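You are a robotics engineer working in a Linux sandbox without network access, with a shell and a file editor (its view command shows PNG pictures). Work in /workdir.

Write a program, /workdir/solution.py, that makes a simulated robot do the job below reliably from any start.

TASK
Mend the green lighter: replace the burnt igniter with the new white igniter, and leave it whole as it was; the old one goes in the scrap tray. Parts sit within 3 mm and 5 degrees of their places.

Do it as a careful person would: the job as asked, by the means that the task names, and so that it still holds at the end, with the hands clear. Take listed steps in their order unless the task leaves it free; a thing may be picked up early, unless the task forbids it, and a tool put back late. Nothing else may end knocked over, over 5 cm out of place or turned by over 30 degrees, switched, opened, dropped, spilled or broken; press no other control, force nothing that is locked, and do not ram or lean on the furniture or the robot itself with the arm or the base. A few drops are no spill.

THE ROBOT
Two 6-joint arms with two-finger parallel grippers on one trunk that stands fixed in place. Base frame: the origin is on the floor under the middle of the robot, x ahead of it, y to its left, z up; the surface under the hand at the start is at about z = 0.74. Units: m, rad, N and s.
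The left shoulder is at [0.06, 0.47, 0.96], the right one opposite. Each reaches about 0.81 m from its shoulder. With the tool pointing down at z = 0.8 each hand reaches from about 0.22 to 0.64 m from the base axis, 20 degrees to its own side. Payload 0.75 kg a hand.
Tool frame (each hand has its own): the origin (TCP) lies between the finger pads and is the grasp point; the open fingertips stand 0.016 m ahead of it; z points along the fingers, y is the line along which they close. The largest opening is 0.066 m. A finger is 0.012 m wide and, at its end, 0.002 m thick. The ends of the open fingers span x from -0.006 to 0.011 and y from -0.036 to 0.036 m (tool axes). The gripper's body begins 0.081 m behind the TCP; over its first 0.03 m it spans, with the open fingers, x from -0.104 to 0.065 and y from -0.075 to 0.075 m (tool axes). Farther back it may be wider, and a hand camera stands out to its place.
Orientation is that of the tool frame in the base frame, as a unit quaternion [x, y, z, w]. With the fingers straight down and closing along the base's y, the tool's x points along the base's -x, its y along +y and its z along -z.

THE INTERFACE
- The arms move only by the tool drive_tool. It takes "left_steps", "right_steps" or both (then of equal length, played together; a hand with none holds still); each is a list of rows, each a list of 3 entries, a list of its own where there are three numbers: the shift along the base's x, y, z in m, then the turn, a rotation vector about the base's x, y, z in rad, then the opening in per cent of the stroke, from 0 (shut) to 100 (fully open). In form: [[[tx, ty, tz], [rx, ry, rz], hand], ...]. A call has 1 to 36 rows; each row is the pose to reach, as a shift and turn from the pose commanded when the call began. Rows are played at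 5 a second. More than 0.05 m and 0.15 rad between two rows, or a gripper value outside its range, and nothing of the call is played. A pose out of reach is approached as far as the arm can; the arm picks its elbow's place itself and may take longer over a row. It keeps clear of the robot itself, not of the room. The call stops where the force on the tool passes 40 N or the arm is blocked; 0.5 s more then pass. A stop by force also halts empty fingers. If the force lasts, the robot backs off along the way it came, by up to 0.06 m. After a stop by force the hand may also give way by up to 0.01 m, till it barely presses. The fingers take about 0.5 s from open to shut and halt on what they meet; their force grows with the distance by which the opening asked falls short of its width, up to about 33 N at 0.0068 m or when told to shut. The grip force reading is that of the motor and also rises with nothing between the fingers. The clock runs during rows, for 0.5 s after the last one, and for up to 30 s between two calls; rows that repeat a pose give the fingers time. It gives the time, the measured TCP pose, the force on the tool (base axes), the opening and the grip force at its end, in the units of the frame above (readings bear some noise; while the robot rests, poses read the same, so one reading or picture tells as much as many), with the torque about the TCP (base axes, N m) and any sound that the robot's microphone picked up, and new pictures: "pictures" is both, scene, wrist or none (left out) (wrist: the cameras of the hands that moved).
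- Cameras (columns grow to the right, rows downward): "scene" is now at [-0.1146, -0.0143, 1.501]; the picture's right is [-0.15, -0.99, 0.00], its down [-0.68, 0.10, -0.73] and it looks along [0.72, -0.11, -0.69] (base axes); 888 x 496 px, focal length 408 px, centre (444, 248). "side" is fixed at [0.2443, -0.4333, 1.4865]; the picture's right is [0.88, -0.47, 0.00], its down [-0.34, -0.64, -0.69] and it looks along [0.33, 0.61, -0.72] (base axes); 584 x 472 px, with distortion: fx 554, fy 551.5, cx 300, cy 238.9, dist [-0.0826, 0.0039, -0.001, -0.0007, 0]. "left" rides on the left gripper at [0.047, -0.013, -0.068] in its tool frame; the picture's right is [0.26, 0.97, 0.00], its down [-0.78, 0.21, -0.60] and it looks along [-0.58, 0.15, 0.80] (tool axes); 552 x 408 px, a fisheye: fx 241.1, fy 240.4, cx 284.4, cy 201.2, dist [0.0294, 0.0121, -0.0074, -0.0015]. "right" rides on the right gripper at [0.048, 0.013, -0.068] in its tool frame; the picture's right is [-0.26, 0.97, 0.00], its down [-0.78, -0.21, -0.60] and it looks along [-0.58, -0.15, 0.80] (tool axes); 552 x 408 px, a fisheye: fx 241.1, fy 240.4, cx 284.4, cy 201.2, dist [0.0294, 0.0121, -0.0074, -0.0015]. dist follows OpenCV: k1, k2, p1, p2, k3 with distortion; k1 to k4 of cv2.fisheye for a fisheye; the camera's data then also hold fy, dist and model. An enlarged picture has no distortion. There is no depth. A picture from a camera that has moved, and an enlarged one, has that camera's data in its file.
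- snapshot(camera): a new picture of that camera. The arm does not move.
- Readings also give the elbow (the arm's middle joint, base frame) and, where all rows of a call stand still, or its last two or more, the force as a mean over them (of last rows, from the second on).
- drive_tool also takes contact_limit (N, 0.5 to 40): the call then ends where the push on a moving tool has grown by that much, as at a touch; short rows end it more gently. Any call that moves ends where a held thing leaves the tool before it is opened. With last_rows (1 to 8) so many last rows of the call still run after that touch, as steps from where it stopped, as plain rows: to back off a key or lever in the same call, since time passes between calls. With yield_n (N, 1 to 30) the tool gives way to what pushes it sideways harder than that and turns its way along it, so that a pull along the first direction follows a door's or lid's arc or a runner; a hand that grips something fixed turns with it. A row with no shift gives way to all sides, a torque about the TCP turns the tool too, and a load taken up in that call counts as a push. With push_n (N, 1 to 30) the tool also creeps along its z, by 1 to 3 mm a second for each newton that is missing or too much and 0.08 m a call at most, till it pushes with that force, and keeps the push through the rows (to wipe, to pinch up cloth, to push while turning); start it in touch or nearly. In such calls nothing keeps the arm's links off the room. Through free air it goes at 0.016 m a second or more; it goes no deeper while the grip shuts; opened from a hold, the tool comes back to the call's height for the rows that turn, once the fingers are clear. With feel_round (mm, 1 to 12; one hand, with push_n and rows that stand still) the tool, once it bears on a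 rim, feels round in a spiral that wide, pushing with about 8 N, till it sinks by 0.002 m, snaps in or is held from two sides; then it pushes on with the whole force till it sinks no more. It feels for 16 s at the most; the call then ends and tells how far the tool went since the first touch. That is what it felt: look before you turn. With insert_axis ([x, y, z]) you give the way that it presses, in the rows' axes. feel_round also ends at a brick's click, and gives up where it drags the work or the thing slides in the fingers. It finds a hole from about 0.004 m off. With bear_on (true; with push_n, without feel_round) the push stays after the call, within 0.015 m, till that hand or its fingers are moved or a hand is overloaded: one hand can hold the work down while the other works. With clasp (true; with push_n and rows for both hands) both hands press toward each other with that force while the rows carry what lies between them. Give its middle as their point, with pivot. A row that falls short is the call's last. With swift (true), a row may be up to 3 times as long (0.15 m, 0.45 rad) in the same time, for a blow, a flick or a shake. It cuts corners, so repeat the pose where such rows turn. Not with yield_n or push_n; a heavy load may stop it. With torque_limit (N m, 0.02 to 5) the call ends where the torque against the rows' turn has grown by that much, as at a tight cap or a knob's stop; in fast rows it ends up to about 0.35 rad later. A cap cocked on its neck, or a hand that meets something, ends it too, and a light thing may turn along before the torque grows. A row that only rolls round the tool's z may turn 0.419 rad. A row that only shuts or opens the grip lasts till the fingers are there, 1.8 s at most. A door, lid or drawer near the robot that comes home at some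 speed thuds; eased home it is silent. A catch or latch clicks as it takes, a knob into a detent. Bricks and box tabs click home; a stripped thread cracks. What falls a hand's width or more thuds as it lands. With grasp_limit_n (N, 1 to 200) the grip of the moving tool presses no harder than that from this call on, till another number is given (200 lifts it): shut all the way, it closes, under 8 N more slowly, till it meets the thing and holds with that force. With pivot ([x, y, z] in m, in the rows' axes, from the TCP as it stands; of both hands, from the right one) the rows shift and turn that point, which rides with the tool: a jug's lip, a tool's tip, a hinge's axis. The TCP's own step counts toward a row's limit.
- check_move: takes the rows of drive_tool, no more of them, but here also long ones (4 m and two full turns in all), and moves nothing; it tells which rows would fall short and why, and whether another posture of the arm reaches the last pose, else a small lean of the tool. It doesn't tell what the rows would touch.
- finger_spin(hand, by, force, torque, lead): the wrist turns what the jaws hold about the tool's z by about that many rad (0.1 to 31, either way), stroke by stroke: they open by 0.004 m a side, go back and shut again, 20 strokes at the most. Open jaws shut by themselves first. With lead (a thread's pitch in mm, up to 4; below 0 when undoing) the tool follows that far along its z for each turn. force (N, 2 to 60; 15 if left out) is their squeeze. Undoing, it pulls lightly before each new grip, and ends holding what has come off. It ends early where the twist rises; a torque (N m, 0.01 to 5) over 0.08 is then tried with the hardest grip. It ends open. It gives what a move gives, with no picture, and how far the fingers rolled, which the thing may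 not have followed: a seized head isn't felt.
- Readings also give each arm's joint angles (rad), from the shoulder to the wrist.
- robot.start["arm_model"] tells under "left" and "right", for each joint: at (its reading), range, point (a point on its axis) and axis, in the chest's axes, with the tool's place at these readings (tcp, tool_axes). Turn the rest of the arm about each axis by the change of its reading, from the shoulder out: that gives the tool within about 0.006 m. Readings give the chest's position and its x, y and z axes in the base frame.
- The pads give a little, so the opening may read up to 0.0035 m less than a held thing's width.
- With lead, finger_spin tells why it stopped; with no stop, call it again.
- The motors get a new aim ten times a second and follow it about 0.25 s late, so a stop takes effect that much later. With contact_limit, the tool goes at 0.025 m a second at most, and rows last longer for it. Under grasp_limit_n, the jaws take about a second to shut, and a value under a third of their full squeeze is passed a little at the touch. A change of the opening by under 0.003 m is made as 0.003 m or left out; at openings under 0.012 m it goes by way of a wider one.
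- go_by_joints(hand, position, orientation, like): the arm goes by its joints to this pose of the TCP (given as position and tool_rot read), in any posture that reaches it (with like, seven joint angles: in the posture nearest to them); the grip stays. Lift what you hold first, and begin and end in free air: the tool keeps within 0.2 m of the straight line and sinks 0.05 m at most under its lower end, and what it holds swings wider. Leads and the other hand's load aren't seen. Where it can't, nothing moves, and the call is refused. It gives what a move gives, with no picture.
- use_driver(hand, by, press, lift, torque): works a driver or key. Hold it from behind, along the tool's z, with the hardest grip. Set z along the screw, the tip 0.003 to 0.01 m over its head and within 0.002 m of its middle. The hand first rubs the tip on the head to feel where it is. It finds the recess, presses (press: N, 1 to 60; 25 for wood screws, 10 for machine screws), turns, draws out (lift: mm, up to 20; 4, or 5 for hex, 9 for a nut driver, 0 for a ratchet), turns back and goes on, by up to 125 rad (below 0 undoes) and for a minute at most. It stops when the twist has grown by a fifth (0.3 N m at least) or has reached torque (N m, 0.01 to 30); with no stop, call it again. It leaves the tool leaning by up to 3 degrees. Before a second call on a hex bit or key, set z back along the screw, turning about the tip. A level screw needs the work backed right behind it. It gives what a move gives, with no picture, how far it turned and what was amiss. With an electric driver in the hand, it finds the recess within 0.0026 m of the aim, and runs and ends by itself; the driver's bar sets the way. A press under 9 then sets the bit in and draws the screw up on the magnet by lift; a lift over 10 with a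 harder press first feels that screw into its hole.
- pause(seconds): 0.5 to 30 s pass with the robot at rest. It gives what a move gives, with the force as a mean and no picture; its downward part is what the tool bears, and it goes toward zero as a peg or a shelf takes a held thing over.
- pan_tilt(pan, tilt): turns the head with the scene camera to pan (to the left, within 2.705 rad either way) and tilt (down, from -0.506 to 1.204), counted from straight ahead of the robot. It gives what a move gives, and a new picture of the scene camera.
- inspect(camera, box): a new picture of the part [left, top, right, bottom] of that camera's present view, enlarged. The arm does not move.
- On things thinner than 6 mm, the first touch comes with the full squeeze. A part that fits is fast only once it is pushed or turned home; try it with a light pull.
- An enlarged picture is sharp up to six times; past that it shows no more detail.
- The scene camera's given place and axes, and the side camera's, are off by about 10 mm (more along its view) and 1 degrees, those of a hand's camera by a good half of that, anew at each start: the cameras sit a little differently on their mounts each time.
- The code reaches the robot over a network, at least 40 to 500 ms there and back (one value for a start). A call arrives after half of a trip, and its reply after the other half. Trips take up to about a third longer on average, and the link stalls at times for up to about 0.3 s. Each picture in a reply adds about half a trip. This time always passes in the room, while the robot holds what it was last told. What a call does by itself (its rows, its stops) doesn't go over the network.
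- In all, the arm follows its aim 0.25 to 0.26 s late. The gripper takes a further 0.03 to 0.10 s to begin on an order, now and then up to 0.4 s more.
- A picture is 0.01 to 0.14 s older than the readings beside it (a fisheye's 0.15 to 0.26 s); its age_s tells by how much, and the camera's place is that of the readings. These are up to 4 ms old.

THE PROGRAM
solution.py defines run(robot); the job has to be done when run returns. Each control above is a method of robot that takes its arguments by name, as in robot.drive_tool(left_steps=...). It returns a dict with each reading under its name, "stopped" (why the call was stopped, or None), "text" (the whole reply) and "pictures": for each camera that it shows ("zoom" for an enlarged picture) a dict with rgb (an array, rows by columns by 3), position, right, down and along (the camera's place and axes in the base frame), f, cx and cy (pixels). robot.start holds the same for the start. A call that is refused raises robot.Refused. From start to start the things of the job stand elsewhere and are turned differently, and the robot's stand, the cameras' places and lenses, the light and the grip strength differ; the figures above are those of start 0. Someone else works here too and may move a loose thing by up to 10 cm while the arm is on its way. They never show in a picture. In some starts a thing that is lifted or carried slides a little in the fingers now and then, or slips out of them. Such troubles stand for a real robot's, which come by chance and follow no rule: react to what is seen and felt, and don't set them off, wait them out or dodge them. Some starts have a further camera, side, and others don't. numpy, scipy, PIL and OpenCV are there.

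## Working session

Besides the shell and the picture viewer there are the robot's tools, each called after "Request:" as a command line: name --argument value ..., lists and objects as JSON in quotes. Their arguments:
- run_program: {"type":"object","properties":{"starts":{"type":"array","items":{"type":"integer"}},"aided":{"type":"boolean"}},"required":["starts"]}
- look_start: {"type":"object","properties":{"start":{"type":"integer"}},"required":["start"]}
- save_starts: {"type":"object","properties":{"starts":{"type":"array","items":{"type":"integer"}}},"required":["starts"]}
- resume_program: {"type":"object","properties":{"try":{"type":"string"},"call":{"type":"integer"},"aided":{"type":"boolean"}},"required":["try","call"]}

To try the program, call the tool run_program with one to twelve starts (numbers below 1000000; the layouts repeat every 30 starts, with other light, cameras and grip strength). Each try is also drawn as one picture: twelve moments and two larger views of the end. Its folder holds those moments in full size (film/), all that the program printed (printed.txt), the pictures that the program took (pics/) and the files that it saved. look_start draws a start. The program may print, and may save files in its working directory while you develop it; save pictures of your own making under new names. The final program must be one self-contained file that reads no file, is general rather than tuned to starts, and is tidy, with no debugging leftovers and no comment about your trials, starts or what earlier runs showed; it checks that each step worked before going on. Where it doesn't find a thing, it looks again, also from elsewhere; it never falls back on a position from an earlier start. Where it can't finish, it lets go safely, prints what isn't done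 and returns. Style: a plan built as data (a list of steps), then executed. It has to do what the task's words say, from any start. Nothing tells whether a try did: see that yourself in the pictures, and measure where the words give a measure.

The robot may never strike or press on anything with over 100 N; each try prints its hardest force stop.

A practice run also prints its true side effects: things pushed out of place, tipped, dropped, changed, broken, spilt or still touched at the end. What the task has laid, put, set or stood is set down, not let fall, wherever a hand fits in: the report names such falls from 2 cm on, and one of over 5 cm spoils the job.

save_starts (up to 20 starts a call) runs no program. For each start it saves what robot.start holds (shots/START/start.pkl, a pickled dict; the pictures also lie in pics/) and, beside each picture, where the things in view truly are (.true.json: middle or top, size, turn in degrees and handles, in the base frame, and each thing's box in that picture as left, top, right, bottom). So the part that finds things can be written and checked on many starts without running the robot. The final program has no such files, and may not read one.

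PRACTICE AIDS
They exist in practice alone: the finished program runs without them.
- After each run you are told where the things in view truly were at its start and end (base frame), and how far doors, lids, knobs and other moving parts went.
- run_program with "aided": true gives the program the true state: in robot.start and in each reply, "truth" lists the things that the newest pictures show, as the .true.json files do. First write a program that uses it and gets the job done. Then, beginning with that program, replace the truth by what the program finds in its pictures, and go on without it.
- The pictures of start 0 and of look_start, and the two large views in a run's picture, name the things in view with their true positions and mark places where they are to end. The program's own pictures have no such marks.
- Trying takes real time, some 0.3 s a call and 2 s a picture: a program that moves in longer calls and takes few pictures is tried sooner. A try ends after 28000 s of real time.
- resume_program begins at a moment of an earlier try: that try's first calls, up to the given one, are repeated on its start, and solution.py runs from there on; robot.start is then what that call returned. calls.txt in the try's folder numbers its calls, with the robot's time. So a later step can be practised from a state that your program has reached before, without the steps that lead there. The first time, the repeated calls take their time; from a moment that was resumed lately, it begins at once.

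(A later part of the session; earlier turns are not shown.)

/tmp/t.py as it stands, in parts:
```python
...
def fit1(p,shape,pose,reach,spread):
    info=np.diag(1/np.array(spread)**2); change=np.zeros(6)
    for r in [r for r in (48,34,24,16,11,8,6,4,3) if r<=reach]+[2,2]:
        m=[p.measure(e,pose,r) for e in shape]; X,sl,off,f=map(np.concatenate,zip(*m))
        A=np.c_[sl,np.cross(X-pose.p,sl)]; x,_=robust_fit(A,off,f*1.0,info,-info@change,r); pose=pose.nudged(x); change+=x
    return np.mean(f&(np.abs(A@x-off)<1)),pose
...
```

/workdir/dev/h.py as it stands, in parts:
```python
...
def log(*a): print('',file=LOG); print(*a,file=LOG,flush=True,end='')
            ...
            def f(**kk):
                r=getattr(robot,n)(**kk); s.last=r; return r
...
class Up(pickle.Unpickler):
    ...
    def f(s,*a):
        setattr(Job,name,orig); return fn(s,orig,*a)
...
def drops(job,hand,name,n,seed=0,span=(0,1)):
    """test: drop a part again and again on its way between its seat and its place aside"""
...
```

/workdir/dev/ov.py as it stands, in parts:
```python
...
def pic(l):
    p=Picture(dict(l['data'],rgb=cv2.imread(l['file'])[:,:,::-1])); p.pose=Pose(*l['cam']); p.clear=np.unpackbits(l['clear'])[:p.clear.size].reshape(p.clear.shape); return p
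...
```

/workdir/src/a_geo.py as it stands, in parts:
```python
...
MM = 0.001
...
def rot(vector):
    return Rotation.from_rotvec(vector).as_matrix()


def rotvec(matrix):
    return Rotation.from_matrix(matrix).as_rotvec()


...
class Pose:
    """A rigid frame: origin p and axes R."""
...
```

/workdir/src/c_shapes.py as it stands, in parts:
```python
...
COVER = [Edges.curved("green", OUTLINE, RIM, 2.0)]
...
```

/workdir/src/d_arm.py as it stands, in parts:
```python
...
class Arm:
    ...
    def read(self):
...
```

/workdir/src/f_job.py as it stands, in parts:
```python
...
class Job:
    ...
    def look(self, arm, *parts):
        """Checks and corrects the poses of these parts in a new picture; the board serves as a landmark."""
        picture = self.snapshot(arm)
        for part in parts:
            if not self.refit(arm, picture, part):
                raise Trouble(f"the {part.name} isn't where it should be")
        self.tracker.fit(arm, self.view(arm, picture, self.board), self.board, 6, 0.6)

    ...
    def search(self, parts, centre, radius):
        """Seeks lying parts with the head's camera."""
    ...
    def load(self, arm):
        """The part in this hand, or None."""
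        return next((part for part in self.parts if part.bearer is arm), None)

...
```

View /tmp/m.png

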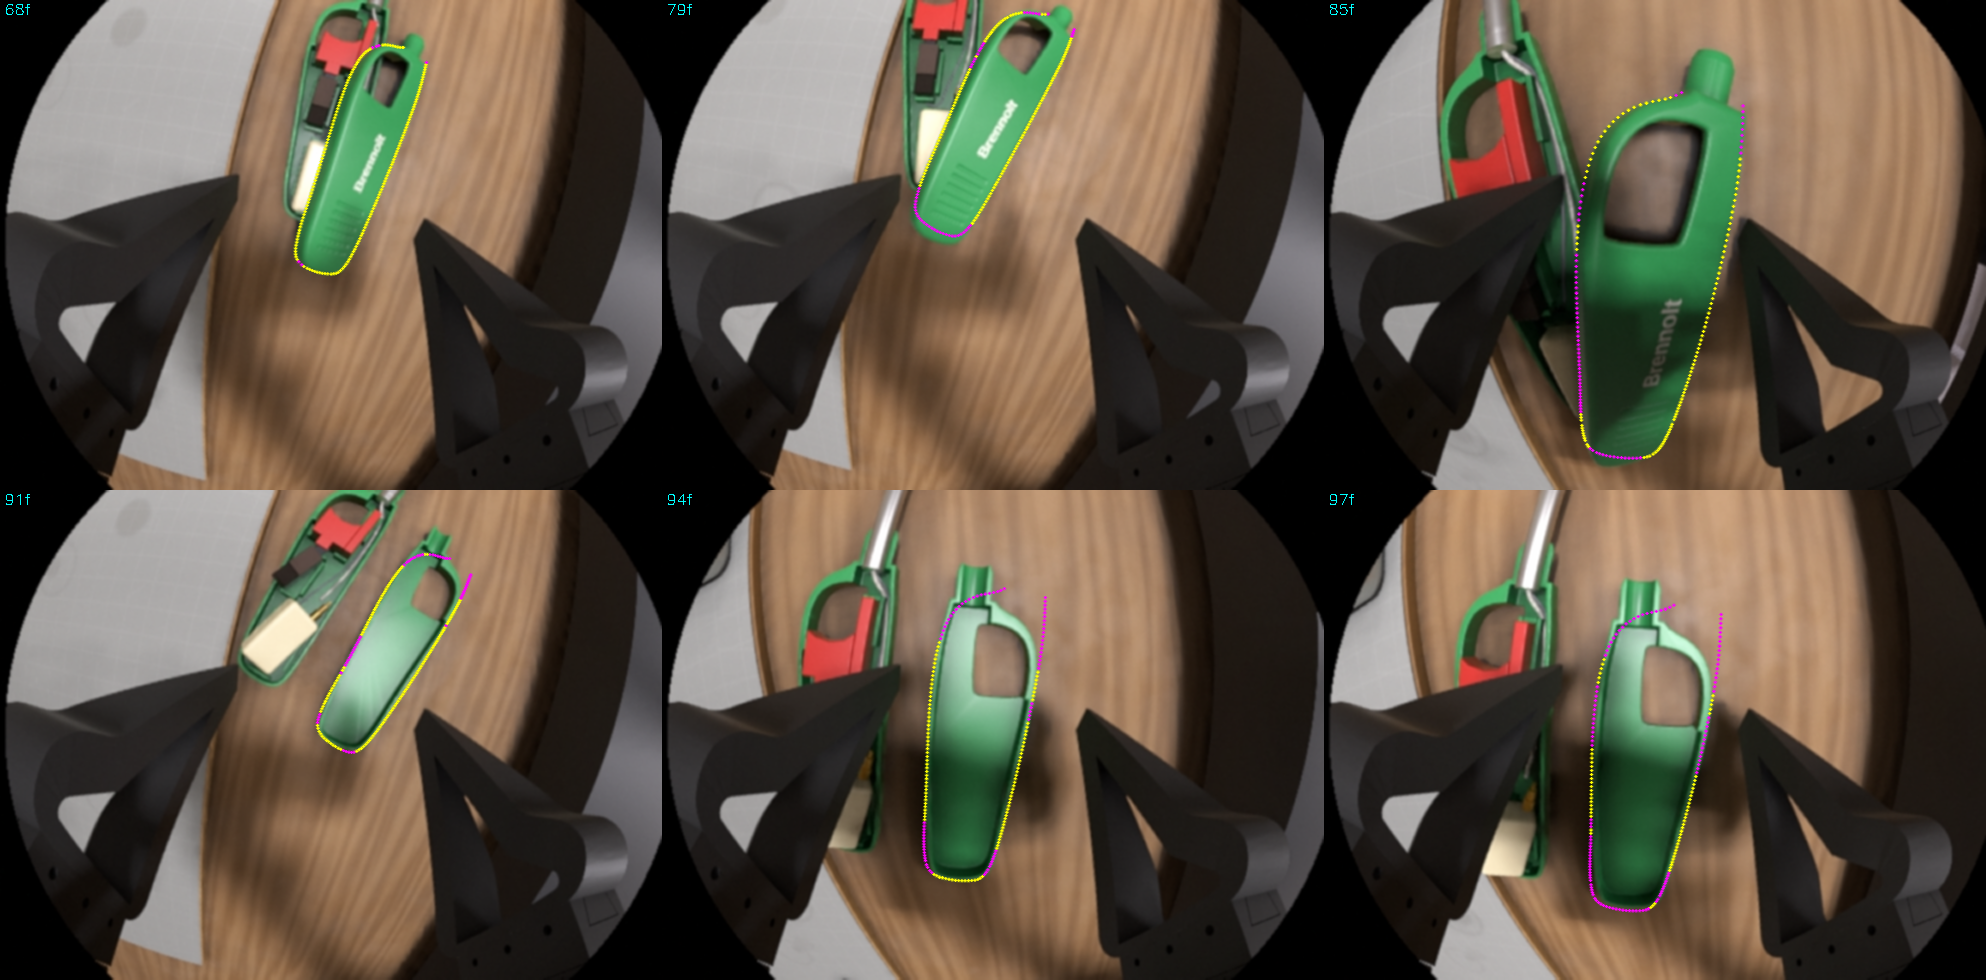

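```bash
cd /workdir; cat > /tmp/t3.py <<'EOF'
import sys,re; sys.argv=['x']; __name__='y'
exec(open('/tmp/t.py').read().split('cases=')[0])
for run in sorted(glob.glob('runs/111_start15*')+glob.glob('runs/098_start12*')):
    txt=open(run+'/log.txt').read().split('\n'); L=load(run[5:]); drops=[l for l in open(run+'/printed.txt').read().split('burnt')[0].split('\n') if l.startswith('drop')]
    if not drops: continue
    first=int(drops[0].split()[3])
    for k,l in enumerate(txt):
        m=re.match(r'\s+seek cover (\S+) \[(.*?)\]\[(.*?)\]',l)
        if not m: continue
        i=int(re.search(r'fit\[(\d+)\]',txt[k+1]).group(1)); look=L[i]
        if look['n']<first or 'file' not in look: continue
        P=Pose(np.array(m.group(2).split(),float)*MM,rot(np.radians(np.array(m.group(3).split(),float)))); p=pic(look); mid=np.array([0,64,23])*MM
        out=[]
        for roll in (0,20,-20):
            for reach,sh in ((4,0.0034),(11,0.0054),(24,0.0096)):
                q,Q=fit1(p,COVER,P@Pose(mid,rot(np.radians([0,roll,0])))@Pose(-mid),reach,[sh,sh,0.005,0.1,0.15,0.04+sh*8])
                out.append('%.2f(%3.0f,%3.0f)'%(q,*np.degrees(rotvec(Q.R))[:2]))
            out.append('|')
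        d=[x for x in drops if int(x.split()[3])<look['n']][-1]
        print(run[-3:],look['n'],d.split()[-1],*out)
EOF
python3 /tmp/t3.py
```

```text
121 138 t4 0.65(  4,  4) 0.95( -3,  0) 0.95( -3, -0) | 0.62(  8, 25) 0.93( -3, 11) 0.96( -3,  5) | 0.64(  5,-10) 0.95( -3, -2) 0.96( -3, -3) |
121 165 t8 0.60(  3, -7) 0.82( -5,  5) 0.82( -4, -1) | 0.74( -2,  8) 0.91( -7,  1) 0.82( -5,  3) | 0.56(  8,-17) 0.80( -4, -2) 0.80( -5, -2) |
121 192 t0 0.32(  8,  3) 0.33(-23, 12) 0.47(-34, 44) | 0.42( 39, -6) 0.57( 40,-37) 0.17( 39, -3) | 0.42(-39, -5) 0.50( 58, 15) 0.64( 42, 39) |
121 192 t0 0.96(  1, -0) 0.90(  1,-12) 0.91(  1,-12) | 0.95(  0, 13) 0.92(  0, 16) 0.92(  0, 17) | 0.92(  2,-13) 0.92(  2,-13) 0.91(  2,-13) |
122 156 t0 0.99(  0, -2) 0.99(  0, -3) 0.99(  0, -3) | 0.97( -0, 15) 0.98( -0, 12) 0.99(  0, 10) | 0.99(  0, -6) 0.99(  0, -5) 0.99(  0, -5) |
122 180 t4 0.44( -1, -6) 0.39( 31,-39) 0.57( 40,-48) | 0.48( 37, -5) 0.40( 38,-33) 0.50( 51,-47) | 0.41(-35, -5) 0.53( 56, 14) 0.28( -7,-29) |
122 180 t4 0.98( -3,  1) 0.98( -3,  1) 0.98( -3,  1) | 0.98( -3,  8) 0.98( -3,  7) 0.98( -3,  6) | 0.98( -3, -3) 0.98( -3, -2) 0.80( -2,-16) |
122 204 t4 0.99( -3, -1) 0.99( -4, -1) 0.99( -4, -1) | 0.99( -4, 12) 0.99( -4,  9) 0.99( -4,  8) | 0.99( -4, -4) 0.99( -4, -4) 0.99( -4, -3) |
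123 143 t7 0.91( -4, -1) 0.91( -5,  2) 0.91( -5,  2) | 0.91( -5,  6) 0.91( -5,  5) 0.91( -5,  6) | 0.58(  6,-16) 0.91( -4, -2) 0.90( -4, -1) |
123 166 t0 0.31( -5,  0) 0.40( 31,-23) 0.43(-42, 38) | 0.39( 28, -6) 0.41( 42, -4) 0.25( 39, 30) | 0.38(-52, -8) 0.45(-57,-15) 0.51( 48, 39) |
123 166 t0 0.99( -1, -5) 0.99( -1, -5) 0.99( -1, -5) | 0.88( -2, 15) 0.89( -2, 15) 0.89( -2, 14) | 0.99( -0, -7) 0.99( -1, -6) 0.99( -1, -6) |
123 193 t9 1.00( -5,  1) 1.00( -5,  1) 0.92( -5,  2) | 0.99( -5,  6) 0.81( -5,  8) 0.80(-12,  4) | 0.60(  4,-16) 0.99( -5, -2) 0.64(  0, -3) |
124 139 t9 0.95( -7,  1) 0.95( -7,  3) 0.95( -7,  3) | 0.95( -7,  7) 0.95( -7,  6) 0.95( -7,  5) | 0.66(  1,-10) 0.95( -7, -2) 0.95( -7, -0) |
124 162 t20 0.92( -0, -4) 0.92( -0, -4) 1.00( -3, 15) | 1.00( -3, 16) 1.00( -3, 16) 1.00( -3, 16) | 0.60( 12,-23) 0.92( -0, -9) 0.92( -0, -8) |
124 185 t20 1.00( -5,  4) 1.00( -5,  4) 1.00( -5,  4) | 1.00( -6, 13) 1.00( -6, 11) 1.00( -6, 10) | 0.71(  0, -6) 1.00( -5, -2) 1.00( -5, -2) |
124 209 t9 0.98( -4,  1) 0.90( -4,  0) 0.74(-10, -4) | 0.98( -4,  5) 0.79(-11, 12) 0.77(-11,  4) | 0.94( -4,-10) 0.98( -4, -3) 0.98( -4, -2) |
125 140 t7 0.99( -6, -2) 0.99( -6, -2) 0.99( -6, -2) | 0.95( -6, 10) 0.96( -6, 10) 0.99( -6,  1) | 0.99( -6, -5) 0.99( -6, -4) 0.99( -6, -4) |
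125 163 t7 0.99(  1, -2) 0.99(  1, -3) 0.99(  1, -3) | 0.97( -0, 17) 0.97( -1, 15) 0.98( -1, 15) | 0.99(  1, -5) 0.99(  1, -5) 0.99(  1, -5) |
125 187 t8 0.96( -6,  1) 0.96( -6,  2) 0.96( -5,  2) | 0.96( -6,  7) 0.96( -6,  6) 0.96( -6,  6) | 0.96( -6, -3) 0.96( -6, -3) 0.96( -6, -2) |
125 210 t8 0.97( -7, -1) 0.97( -7, -1) 0.97( -7, -1) | 0.95( -7,  9) 0.97( -7,  6) 0.97( -7,  5) | 0.97( -7, -5) 0.97( -7, -6) 0.97( -7, -5) |
125 229 t8 0.98( -6,  0) 0.98( -6,  0) 0.98( -6,  0) | 0.97( -6, 13) 0.97( -6, 10) 0.98( -6,  9) | 0.98( -6, -4) 0.98( -7, -4) 0.98( -7, -3) |
126 126 t7 0.99( -6, -1) 0.99( -6, -1) 0.99( -6, -1) | 0.99( -7,  9) 0.99( -7,  8) 0.99( -6,  5) | 0.99( -6, -5) 0.99( -6, -4) 0.99( -6, -4) |
126 145 t7 0.99(  1, -3) 0.99(  1, -2) 0.99(  1, -2) | 0.97( -0, 13) 0.97( -0, 12) 0.98(  0, 10) | 1.00(  1, -6) 1.00(  1, -6) 1.00(  1, -5) |
126 168 t5 0.99( -4, -4) 0.99( -4, -4) 0.99( -4, -4) | 0.95( -4, 10) 0.99( -4,  5) 0.99( -4,  5) | 0.99( -4, -7) 0.99( -4, -7) 0.99( -4, -6) |
126 191 t5 0.99(  0, -3) 0.99(  0, -3) 0.99(  0, -3) | 0.97(  1, 11) 0.97(  1, 10) 0.98(  1,  9) | 1.00(  0, -7) 1.00(  0, -6) 1.00(  0, -6) |
126 215 t30 0.85(  0,-10) 0.95( -1,-21) 0.96( -1,-21) | 0.80(  4, 23) 0.82(  3, 29) 0.82(  3, 29) | 0.96( -1,-22) 0.96( -1,-22) 0.96( -1,-22) |
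126 234 t30 0.89(  1, -5) 0.88(  1, -7) 0.88(  1, -6) | 0.76(  4, 21) 0.86(  5, 14) 0.86(  5, 14) | 0.91( -1,-22) 0.91( -1,-21) 0.90( -1,-22) |
126 248 t30 0.38(  0,  2) 0.37(  1,  1) 0.38( -1,  0) | 0.37(  6, 24) 0.42(  3, 38) 0.36(  7, 17) | 0.39( -4,-21) 0.39( -5,-22) 0.39( -5,-22) |
126 248 t30 0.42(  0, -1) 0.37( -7,  2) 0.37( -7,  3) | 0.39(  8, 15) 0.37( -2, 19) 0.05( -1, 23) | 0.43( -4,-20) 0.45(-13, -5) 0.43(-13, -7) |
126 250 t30 0.30(  1, -2) 0.45( -0,  0) 0.45(-46, 20) | 0.23(  6, 15) 0.40(  8, 11) 0.35(-24, 41) | 0.45( -7,-15) 0.47( -6,-19) 0.07(-30,-21) |
126 250 t30 0.46( -3,  6) 0.47( -5,  5) 0.47( -9,  2) | 0.42(  5, 15) 0.42(  5, 14) 0.20(  5, 13) | 0.47(-11,-21) 0.51(-16,-14) 0.51(-16,-12) |
126 252 t30 0.40( -1, -8) 0.53( -4,-15) 0.29( 25,-13) | 0.49(-27,  9) 0.53(-46, -7) 0.28(-65,  6) | 0.43( 23,-15) 0.28( 41,-11) 0.28( 40,-11) |
126 252 t30 0.77(  4,  2) 0.76(  4,  2) 0.74(  5,  3) | 0.77(  4,  7) 0.76(  5,  6) 0.69( 12,  4) | 0.70( -1,-28) 0.70( -1,-32) 0.65(  2,-32) |
126 287 t30 0.19( -1, -0) 0.22(  6,  4) 0.23(  4,  5) | 0.31(-43,  1) 0.27(-29,  6) 0.25(-14,  9) | 0.32( 24, -3) 0.22( 27, -1) 0.21( 48,-30) |
126 287 t30 0.45( -2,  6) 0.43( 14, 10) 0.56(  5,  6) | 0.61(-42, 17) 0.55(-41, 17) 0.57(-41, 16) | 0.56( 38, 16) 0.53( 38, 17) 0.73( 34, 10) |
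126 289 t30 0.37(  4, -5) 0.36(  6, -5) 0.36(  5, -5) | 0.35(  9, 11) 0.37( 11,  8) 0.36( 11,  9) | 0.37(  0,-22) 0.38(  2,-21) 0.38(  2,-20) |
126 289 t30 0.53(  5,  1) 0.52(  6,  2) 0.60(  6, -3) | 0.55(-33,  4) 0.54(-34,  7) 0.58(-32,  2) | 0.57( 24,  4) 0.58( 23,  4) 0.61( 20, -2) |
126 291 t30 0.42(  2, -4) 0.39(  9,-10) 0.44(-21, 15) | 0.38(  2, 19) 0.39( 12, 19) 0.16( -6, 35) | 0.41( -2,-11) 0.40( -9,-20) 0.79( -6,-59) |
126 291 t30 0.83( -1,  5) 0.83( -1,  5) 0.84( -1,  4) | 0.80( -1, 15) 0.82( -1, 11) 0.83( -0, 11) | 0.80( -2, -6) 0.80( -2, -6) 0.83( -1, -5) |
126 312 t30 0.88(  3, -1) 0.88(  3,  7) 0.88(  3,  7) | 0.88(  3,  6) 0.85(  4, 11) 0.85(  3, 17) | 0.89(  3, -1) 0.88(  4,  1) 0.88(  3, -0) |
126 337 t30 0.83(  2,  2) 0.87(  3,  9) 0.86(  3,  9) | 0.86(  2,  7) 0.86(  2,  8) 0.84(  3,  6) | 0.79(  1, -9) 0.79(  1,-10) 0.83(  2, -4) |
126 366 t30 0.32(  1,  2) 0.85(  3,  9) 0.85(  3,  8) | 0.30(  1, 22) 0.84(  4,  3) 0.82(  4, 11) | 0.31(  1,-16) 0.80(  4, -6) 0.80(  3,  1) |
150 133 t17 0.54(  6,-11) 0.97( -4,  9) 1.00( -5, 12) | 0.60(  5, 28) 1.00( -5, 15) 1.00( -5, 15) | 0.66( -3,-26) 0.93( -3, -7) 0.93( -3, -6) |
150 160 t7 0.63(  4,  7) 0.52( -1,  1) 0.98( -5,  2) | 0.61(  9, 26) 0.48(  9, 22) 0.98( -5,  5) | 0.52( -0,-16) 0.98( -5, -1) 0.98( -5, -1) |
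150 183 t13 0.97( -4,  1) 0.97( -4,  1) 0.98( -4,  5) | 0.99( -5, 13) 0.99( -5, 13) 0.99( -5, 13) | 0.97( -4, -5) 0.97( -4, -4) 0.96( -4, -4) |
150 202 t13 1.00( -3, -2) 1.00( -3, -2) 1.00( -3, -2) | 1.00( -4, 14) 0.99( -4,  9) 0.99( -4, 10) | 1.00( -3, -6) 1.00( -3, -5) 1.00( -3, -5) |
151 134 t8 0.99( -6,  1) 0.99( -6,  1) 0.99( -6,  0) | 0.99( -6,  7) 0.99( -7,  6) 0.99( -7,  6) | 1.00( -6, -5) 0.99( -6, -3) 0.99( -6, -2) |
151 157 t8 0.99(  1, -3) 0.99(  1, -3) 0.99(  1, -3) | 0.97( -1, 15) 0.97( -1, 14) 0.98( -1, 13) | 0.99(  1, -6) 0.99(  1, -5) 0.99(  1, -5) |
151 180 t11 0.99( -5,  4) 0.99( -6,  4) 0.99( -6,  5) | 0.99( -6, 10) 0.99( -6, 10) 0.99( -6,  9) | 1.00( -5, -1) 1.00( -5,  0) 1.00( -5,  0) |
151 199 t11 1.00(  1, -3) 0.99(  1, -3) 0.99(  1, -3) | 0.97( -1, 18) 0.97( -1, 18) 0.97( -1, 18) | 1.00(  1, -6) 1.00(  1, -5) 1.00(  1, -5) |
151 223 t9 0.98( -6, -0) 0.98( -6,  2) 0.98( -6,  1) | 0.98( -6,  6) 0.98( -6,  6) 0.98( -6,  6) | 0.93( -6,-10) 0.96( -6, -6) 0.97( -6, -4) |
152 133 t8 0.95( -7, -0) 0.95( -7,  0) 0.95( -7,  1) | 0.94( -8,  6) 0.95( -7,  5) 0.96( -7,  5) | 0.95( -7, -6) 0.95( -7, -3) 0.95( -7, -3) |
152 160 t29 0.81(  0,-14) 0.95(  1,-21) 0.97(  1,-21) | 0.84(  2, 29) 0.78(  1, 36) 0.78(  1, 36) | 0.97(  1,-21) 0.97(  1,-21) 0.97(  1,-21) |
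152 179 t29 0.73(  2,  3) 0.92(  0,-22) 0.92(  0,-22) | 0.77(  4, 20) 0.80(  3, 22) 0.80(  3, 22) | 0.91(  0,-23) 0.91(  0,-23) 0.91(  0,-23) |
152 197 t29 0.70(  2, -0) 0.70(  2,  1) 0.72(  3, -5) | 0.73(  5, 19) 0.75(  5, 19) 0.71(  5, 19) | 0.61(  3,-12) 0.66(  2,-10) 0.67(  3,-15) |
152 206 t29 0.76(  2, -6) 0.74(  2, -3) 0.74(  1, -3) | 0.67(  4, 14) 0.67(  4, 13) 0.64(  5, 14) | 0.64( -0,-16) 0.67(  0,-17) 0.68(  3,-27) |
152 215 t29 0.72(  1, -0) 0.71(  1, -2) 0.72(  1, -4) | 0.66(  3, 14) 0.64(  4, 13) 0.63(  4, 14) | 0.67( -2,-12) 0.65( -1,-12) 0.69(  3,-21) |
152 224 t29 0.74(  1, -2) 0.75(  1, -2) 0.74(  1, -9) | 0.67(  4, 14) 0.69(  5, 13) 0.66(  5, 14) | 0.66( -1,-14) 0.67( -1,-13) 0.67(  3,-27) |
153 132 t7 0.99( -6, -1) 0.99( -6, -0) 0.99( -6, -0) | 0.99( -7,  9) 0.99( -6,  7) 0.99( -6,  3) | 0.99( -6, -5) 0.99( -6, -4) 0.99( -6, -4) |
153 151 t7 0.99(  1, -3) 0.99(  1, -3) 0.99(  1, -3) | 0.97( -1, 17) 0.98( -1, 16) 0.98( -1, 15) | 0.99(  1, -6) 0.99(  1, -5) 0.99(  1, -5) |
153 175 t9 0.86( -6, -0) 0.87( -6,  1) 0.87( -6,  1) | 0.87( -6,  6) 0.87( -6,  6) 0.87( -6,  6) | 0.86( -6, -5) 0.86( -6, -4) 0.87( -6, -3) |
153 198 t8 0.93( -6,  1) 0.93( -6,  2) 0.93( -6,  2) | 0.93( -6,  7) 0.93( -6,  6) 0.93( -6,  6) | 0.95( -6, -5) 0.95( -6, -3) 0.93( -6, -3) |
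154 142 t11 0.88( -1, -1) 0.99( -1,-14) 0.99( -1,-14) | 0.83( -1, 17) 0.81( -2, 18) 0.80( -2, 19) | 0.93( -1,-14) 0.99( -1,-15) 0.99( -1,-15) |
154 165 t29 0.90(  1,-17) 0.94(  1,-21) 0.83(  3, 26) | 0.86(  5, 27) 0.85(  5, 34) 0.84(  5, 34) | 0.94(  1,-21) 0.94(  1,-21) 0.94(  1,-21) |
154 188 t29 0.82(  1, -2) 0.87(  3, 12) 0.88(  3, 12) | 0.90(  4, 16) 0.90(  4, 16) 0.90(  4, 16) | 0.92( -3,-21) 0.93( -3,-21) 0.93( -3,-21) |
154 223 t12 0.98(  1, -2) 0.97(  0,  2) 1.00(  0,  8) | 1.00(  0, 13) 0.99(  0, 13) 0.99(  0, 13) | 0.60(  0,-23) 0.98(  1, -4) 0.98(  1, -4) |
155 145 t5 0.91( -2,  4) 0.99( -1, -7) 0.83(  1,-20) | 0.66(  5, 23) 0.99( -1, -6) 0.91( -2, 12) | 1.00( -1, -8) 0.99( -1, -8) 0.83(  1,-21) |
155 180 t5 0.65(  4,  7) 0.51( -6, -2) 0.97( -4,  0) | 0.62(  9, 25) 0.49(  5, 26) 0.97( -4,  6) | 0.82( -2, -1) 0.98( -4, -2) 0.98( -4, -3) |
155 203 t21 0.93( -2, -2) 0.93( -2, -2) 0.93( -2, -1) | 1.00( -4, 16) 1.00( -4, 16) 1.00( -4, 16) | 0.62( 10,-20) 0.94( -2, -7) 0.94( -2, -6) |
155 225 t21 0.96( -6, -0) 0.96( -6,  0) 0.96( -6,  1) | 0.96( -7,  7) 0.96( -7,  5) 0.96( -7,  4) | 0.95( -6, -4) 0.95( -6, -3) 0.95( -6, -3) |
```

```bash
cd /workdir; ls; wc -l src/*.py; cat dev/final.sh; cat dev/mk.sh
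```

```text
__pycache__
dev
log.txt
old
pics
runs
shots
solution.py
src
start0
  123 src/a_geo.py
  175 src/b_pic.py
   77 src/c_shapes.py
  174 src/d_arm.py
  156 src/e_est.py
  703 src/f_job.py
 1408 total
#!/bin/bash
cd /workdir; cat src/[a-f]_*.py | grep -v -E '^\s+self\.(quality|score|off|miss|force) = ' > solution.py; python3 -m py_compile solution.py
#!/bin/bash
# usage: mk.sh ['python lines']
cd /workdir; cat src/[a-f]_*.py dev/h.py > solution.py; for f in "$@"; do echo "$f" >> solution.py; done; python3 -m py_compile solution.py
```

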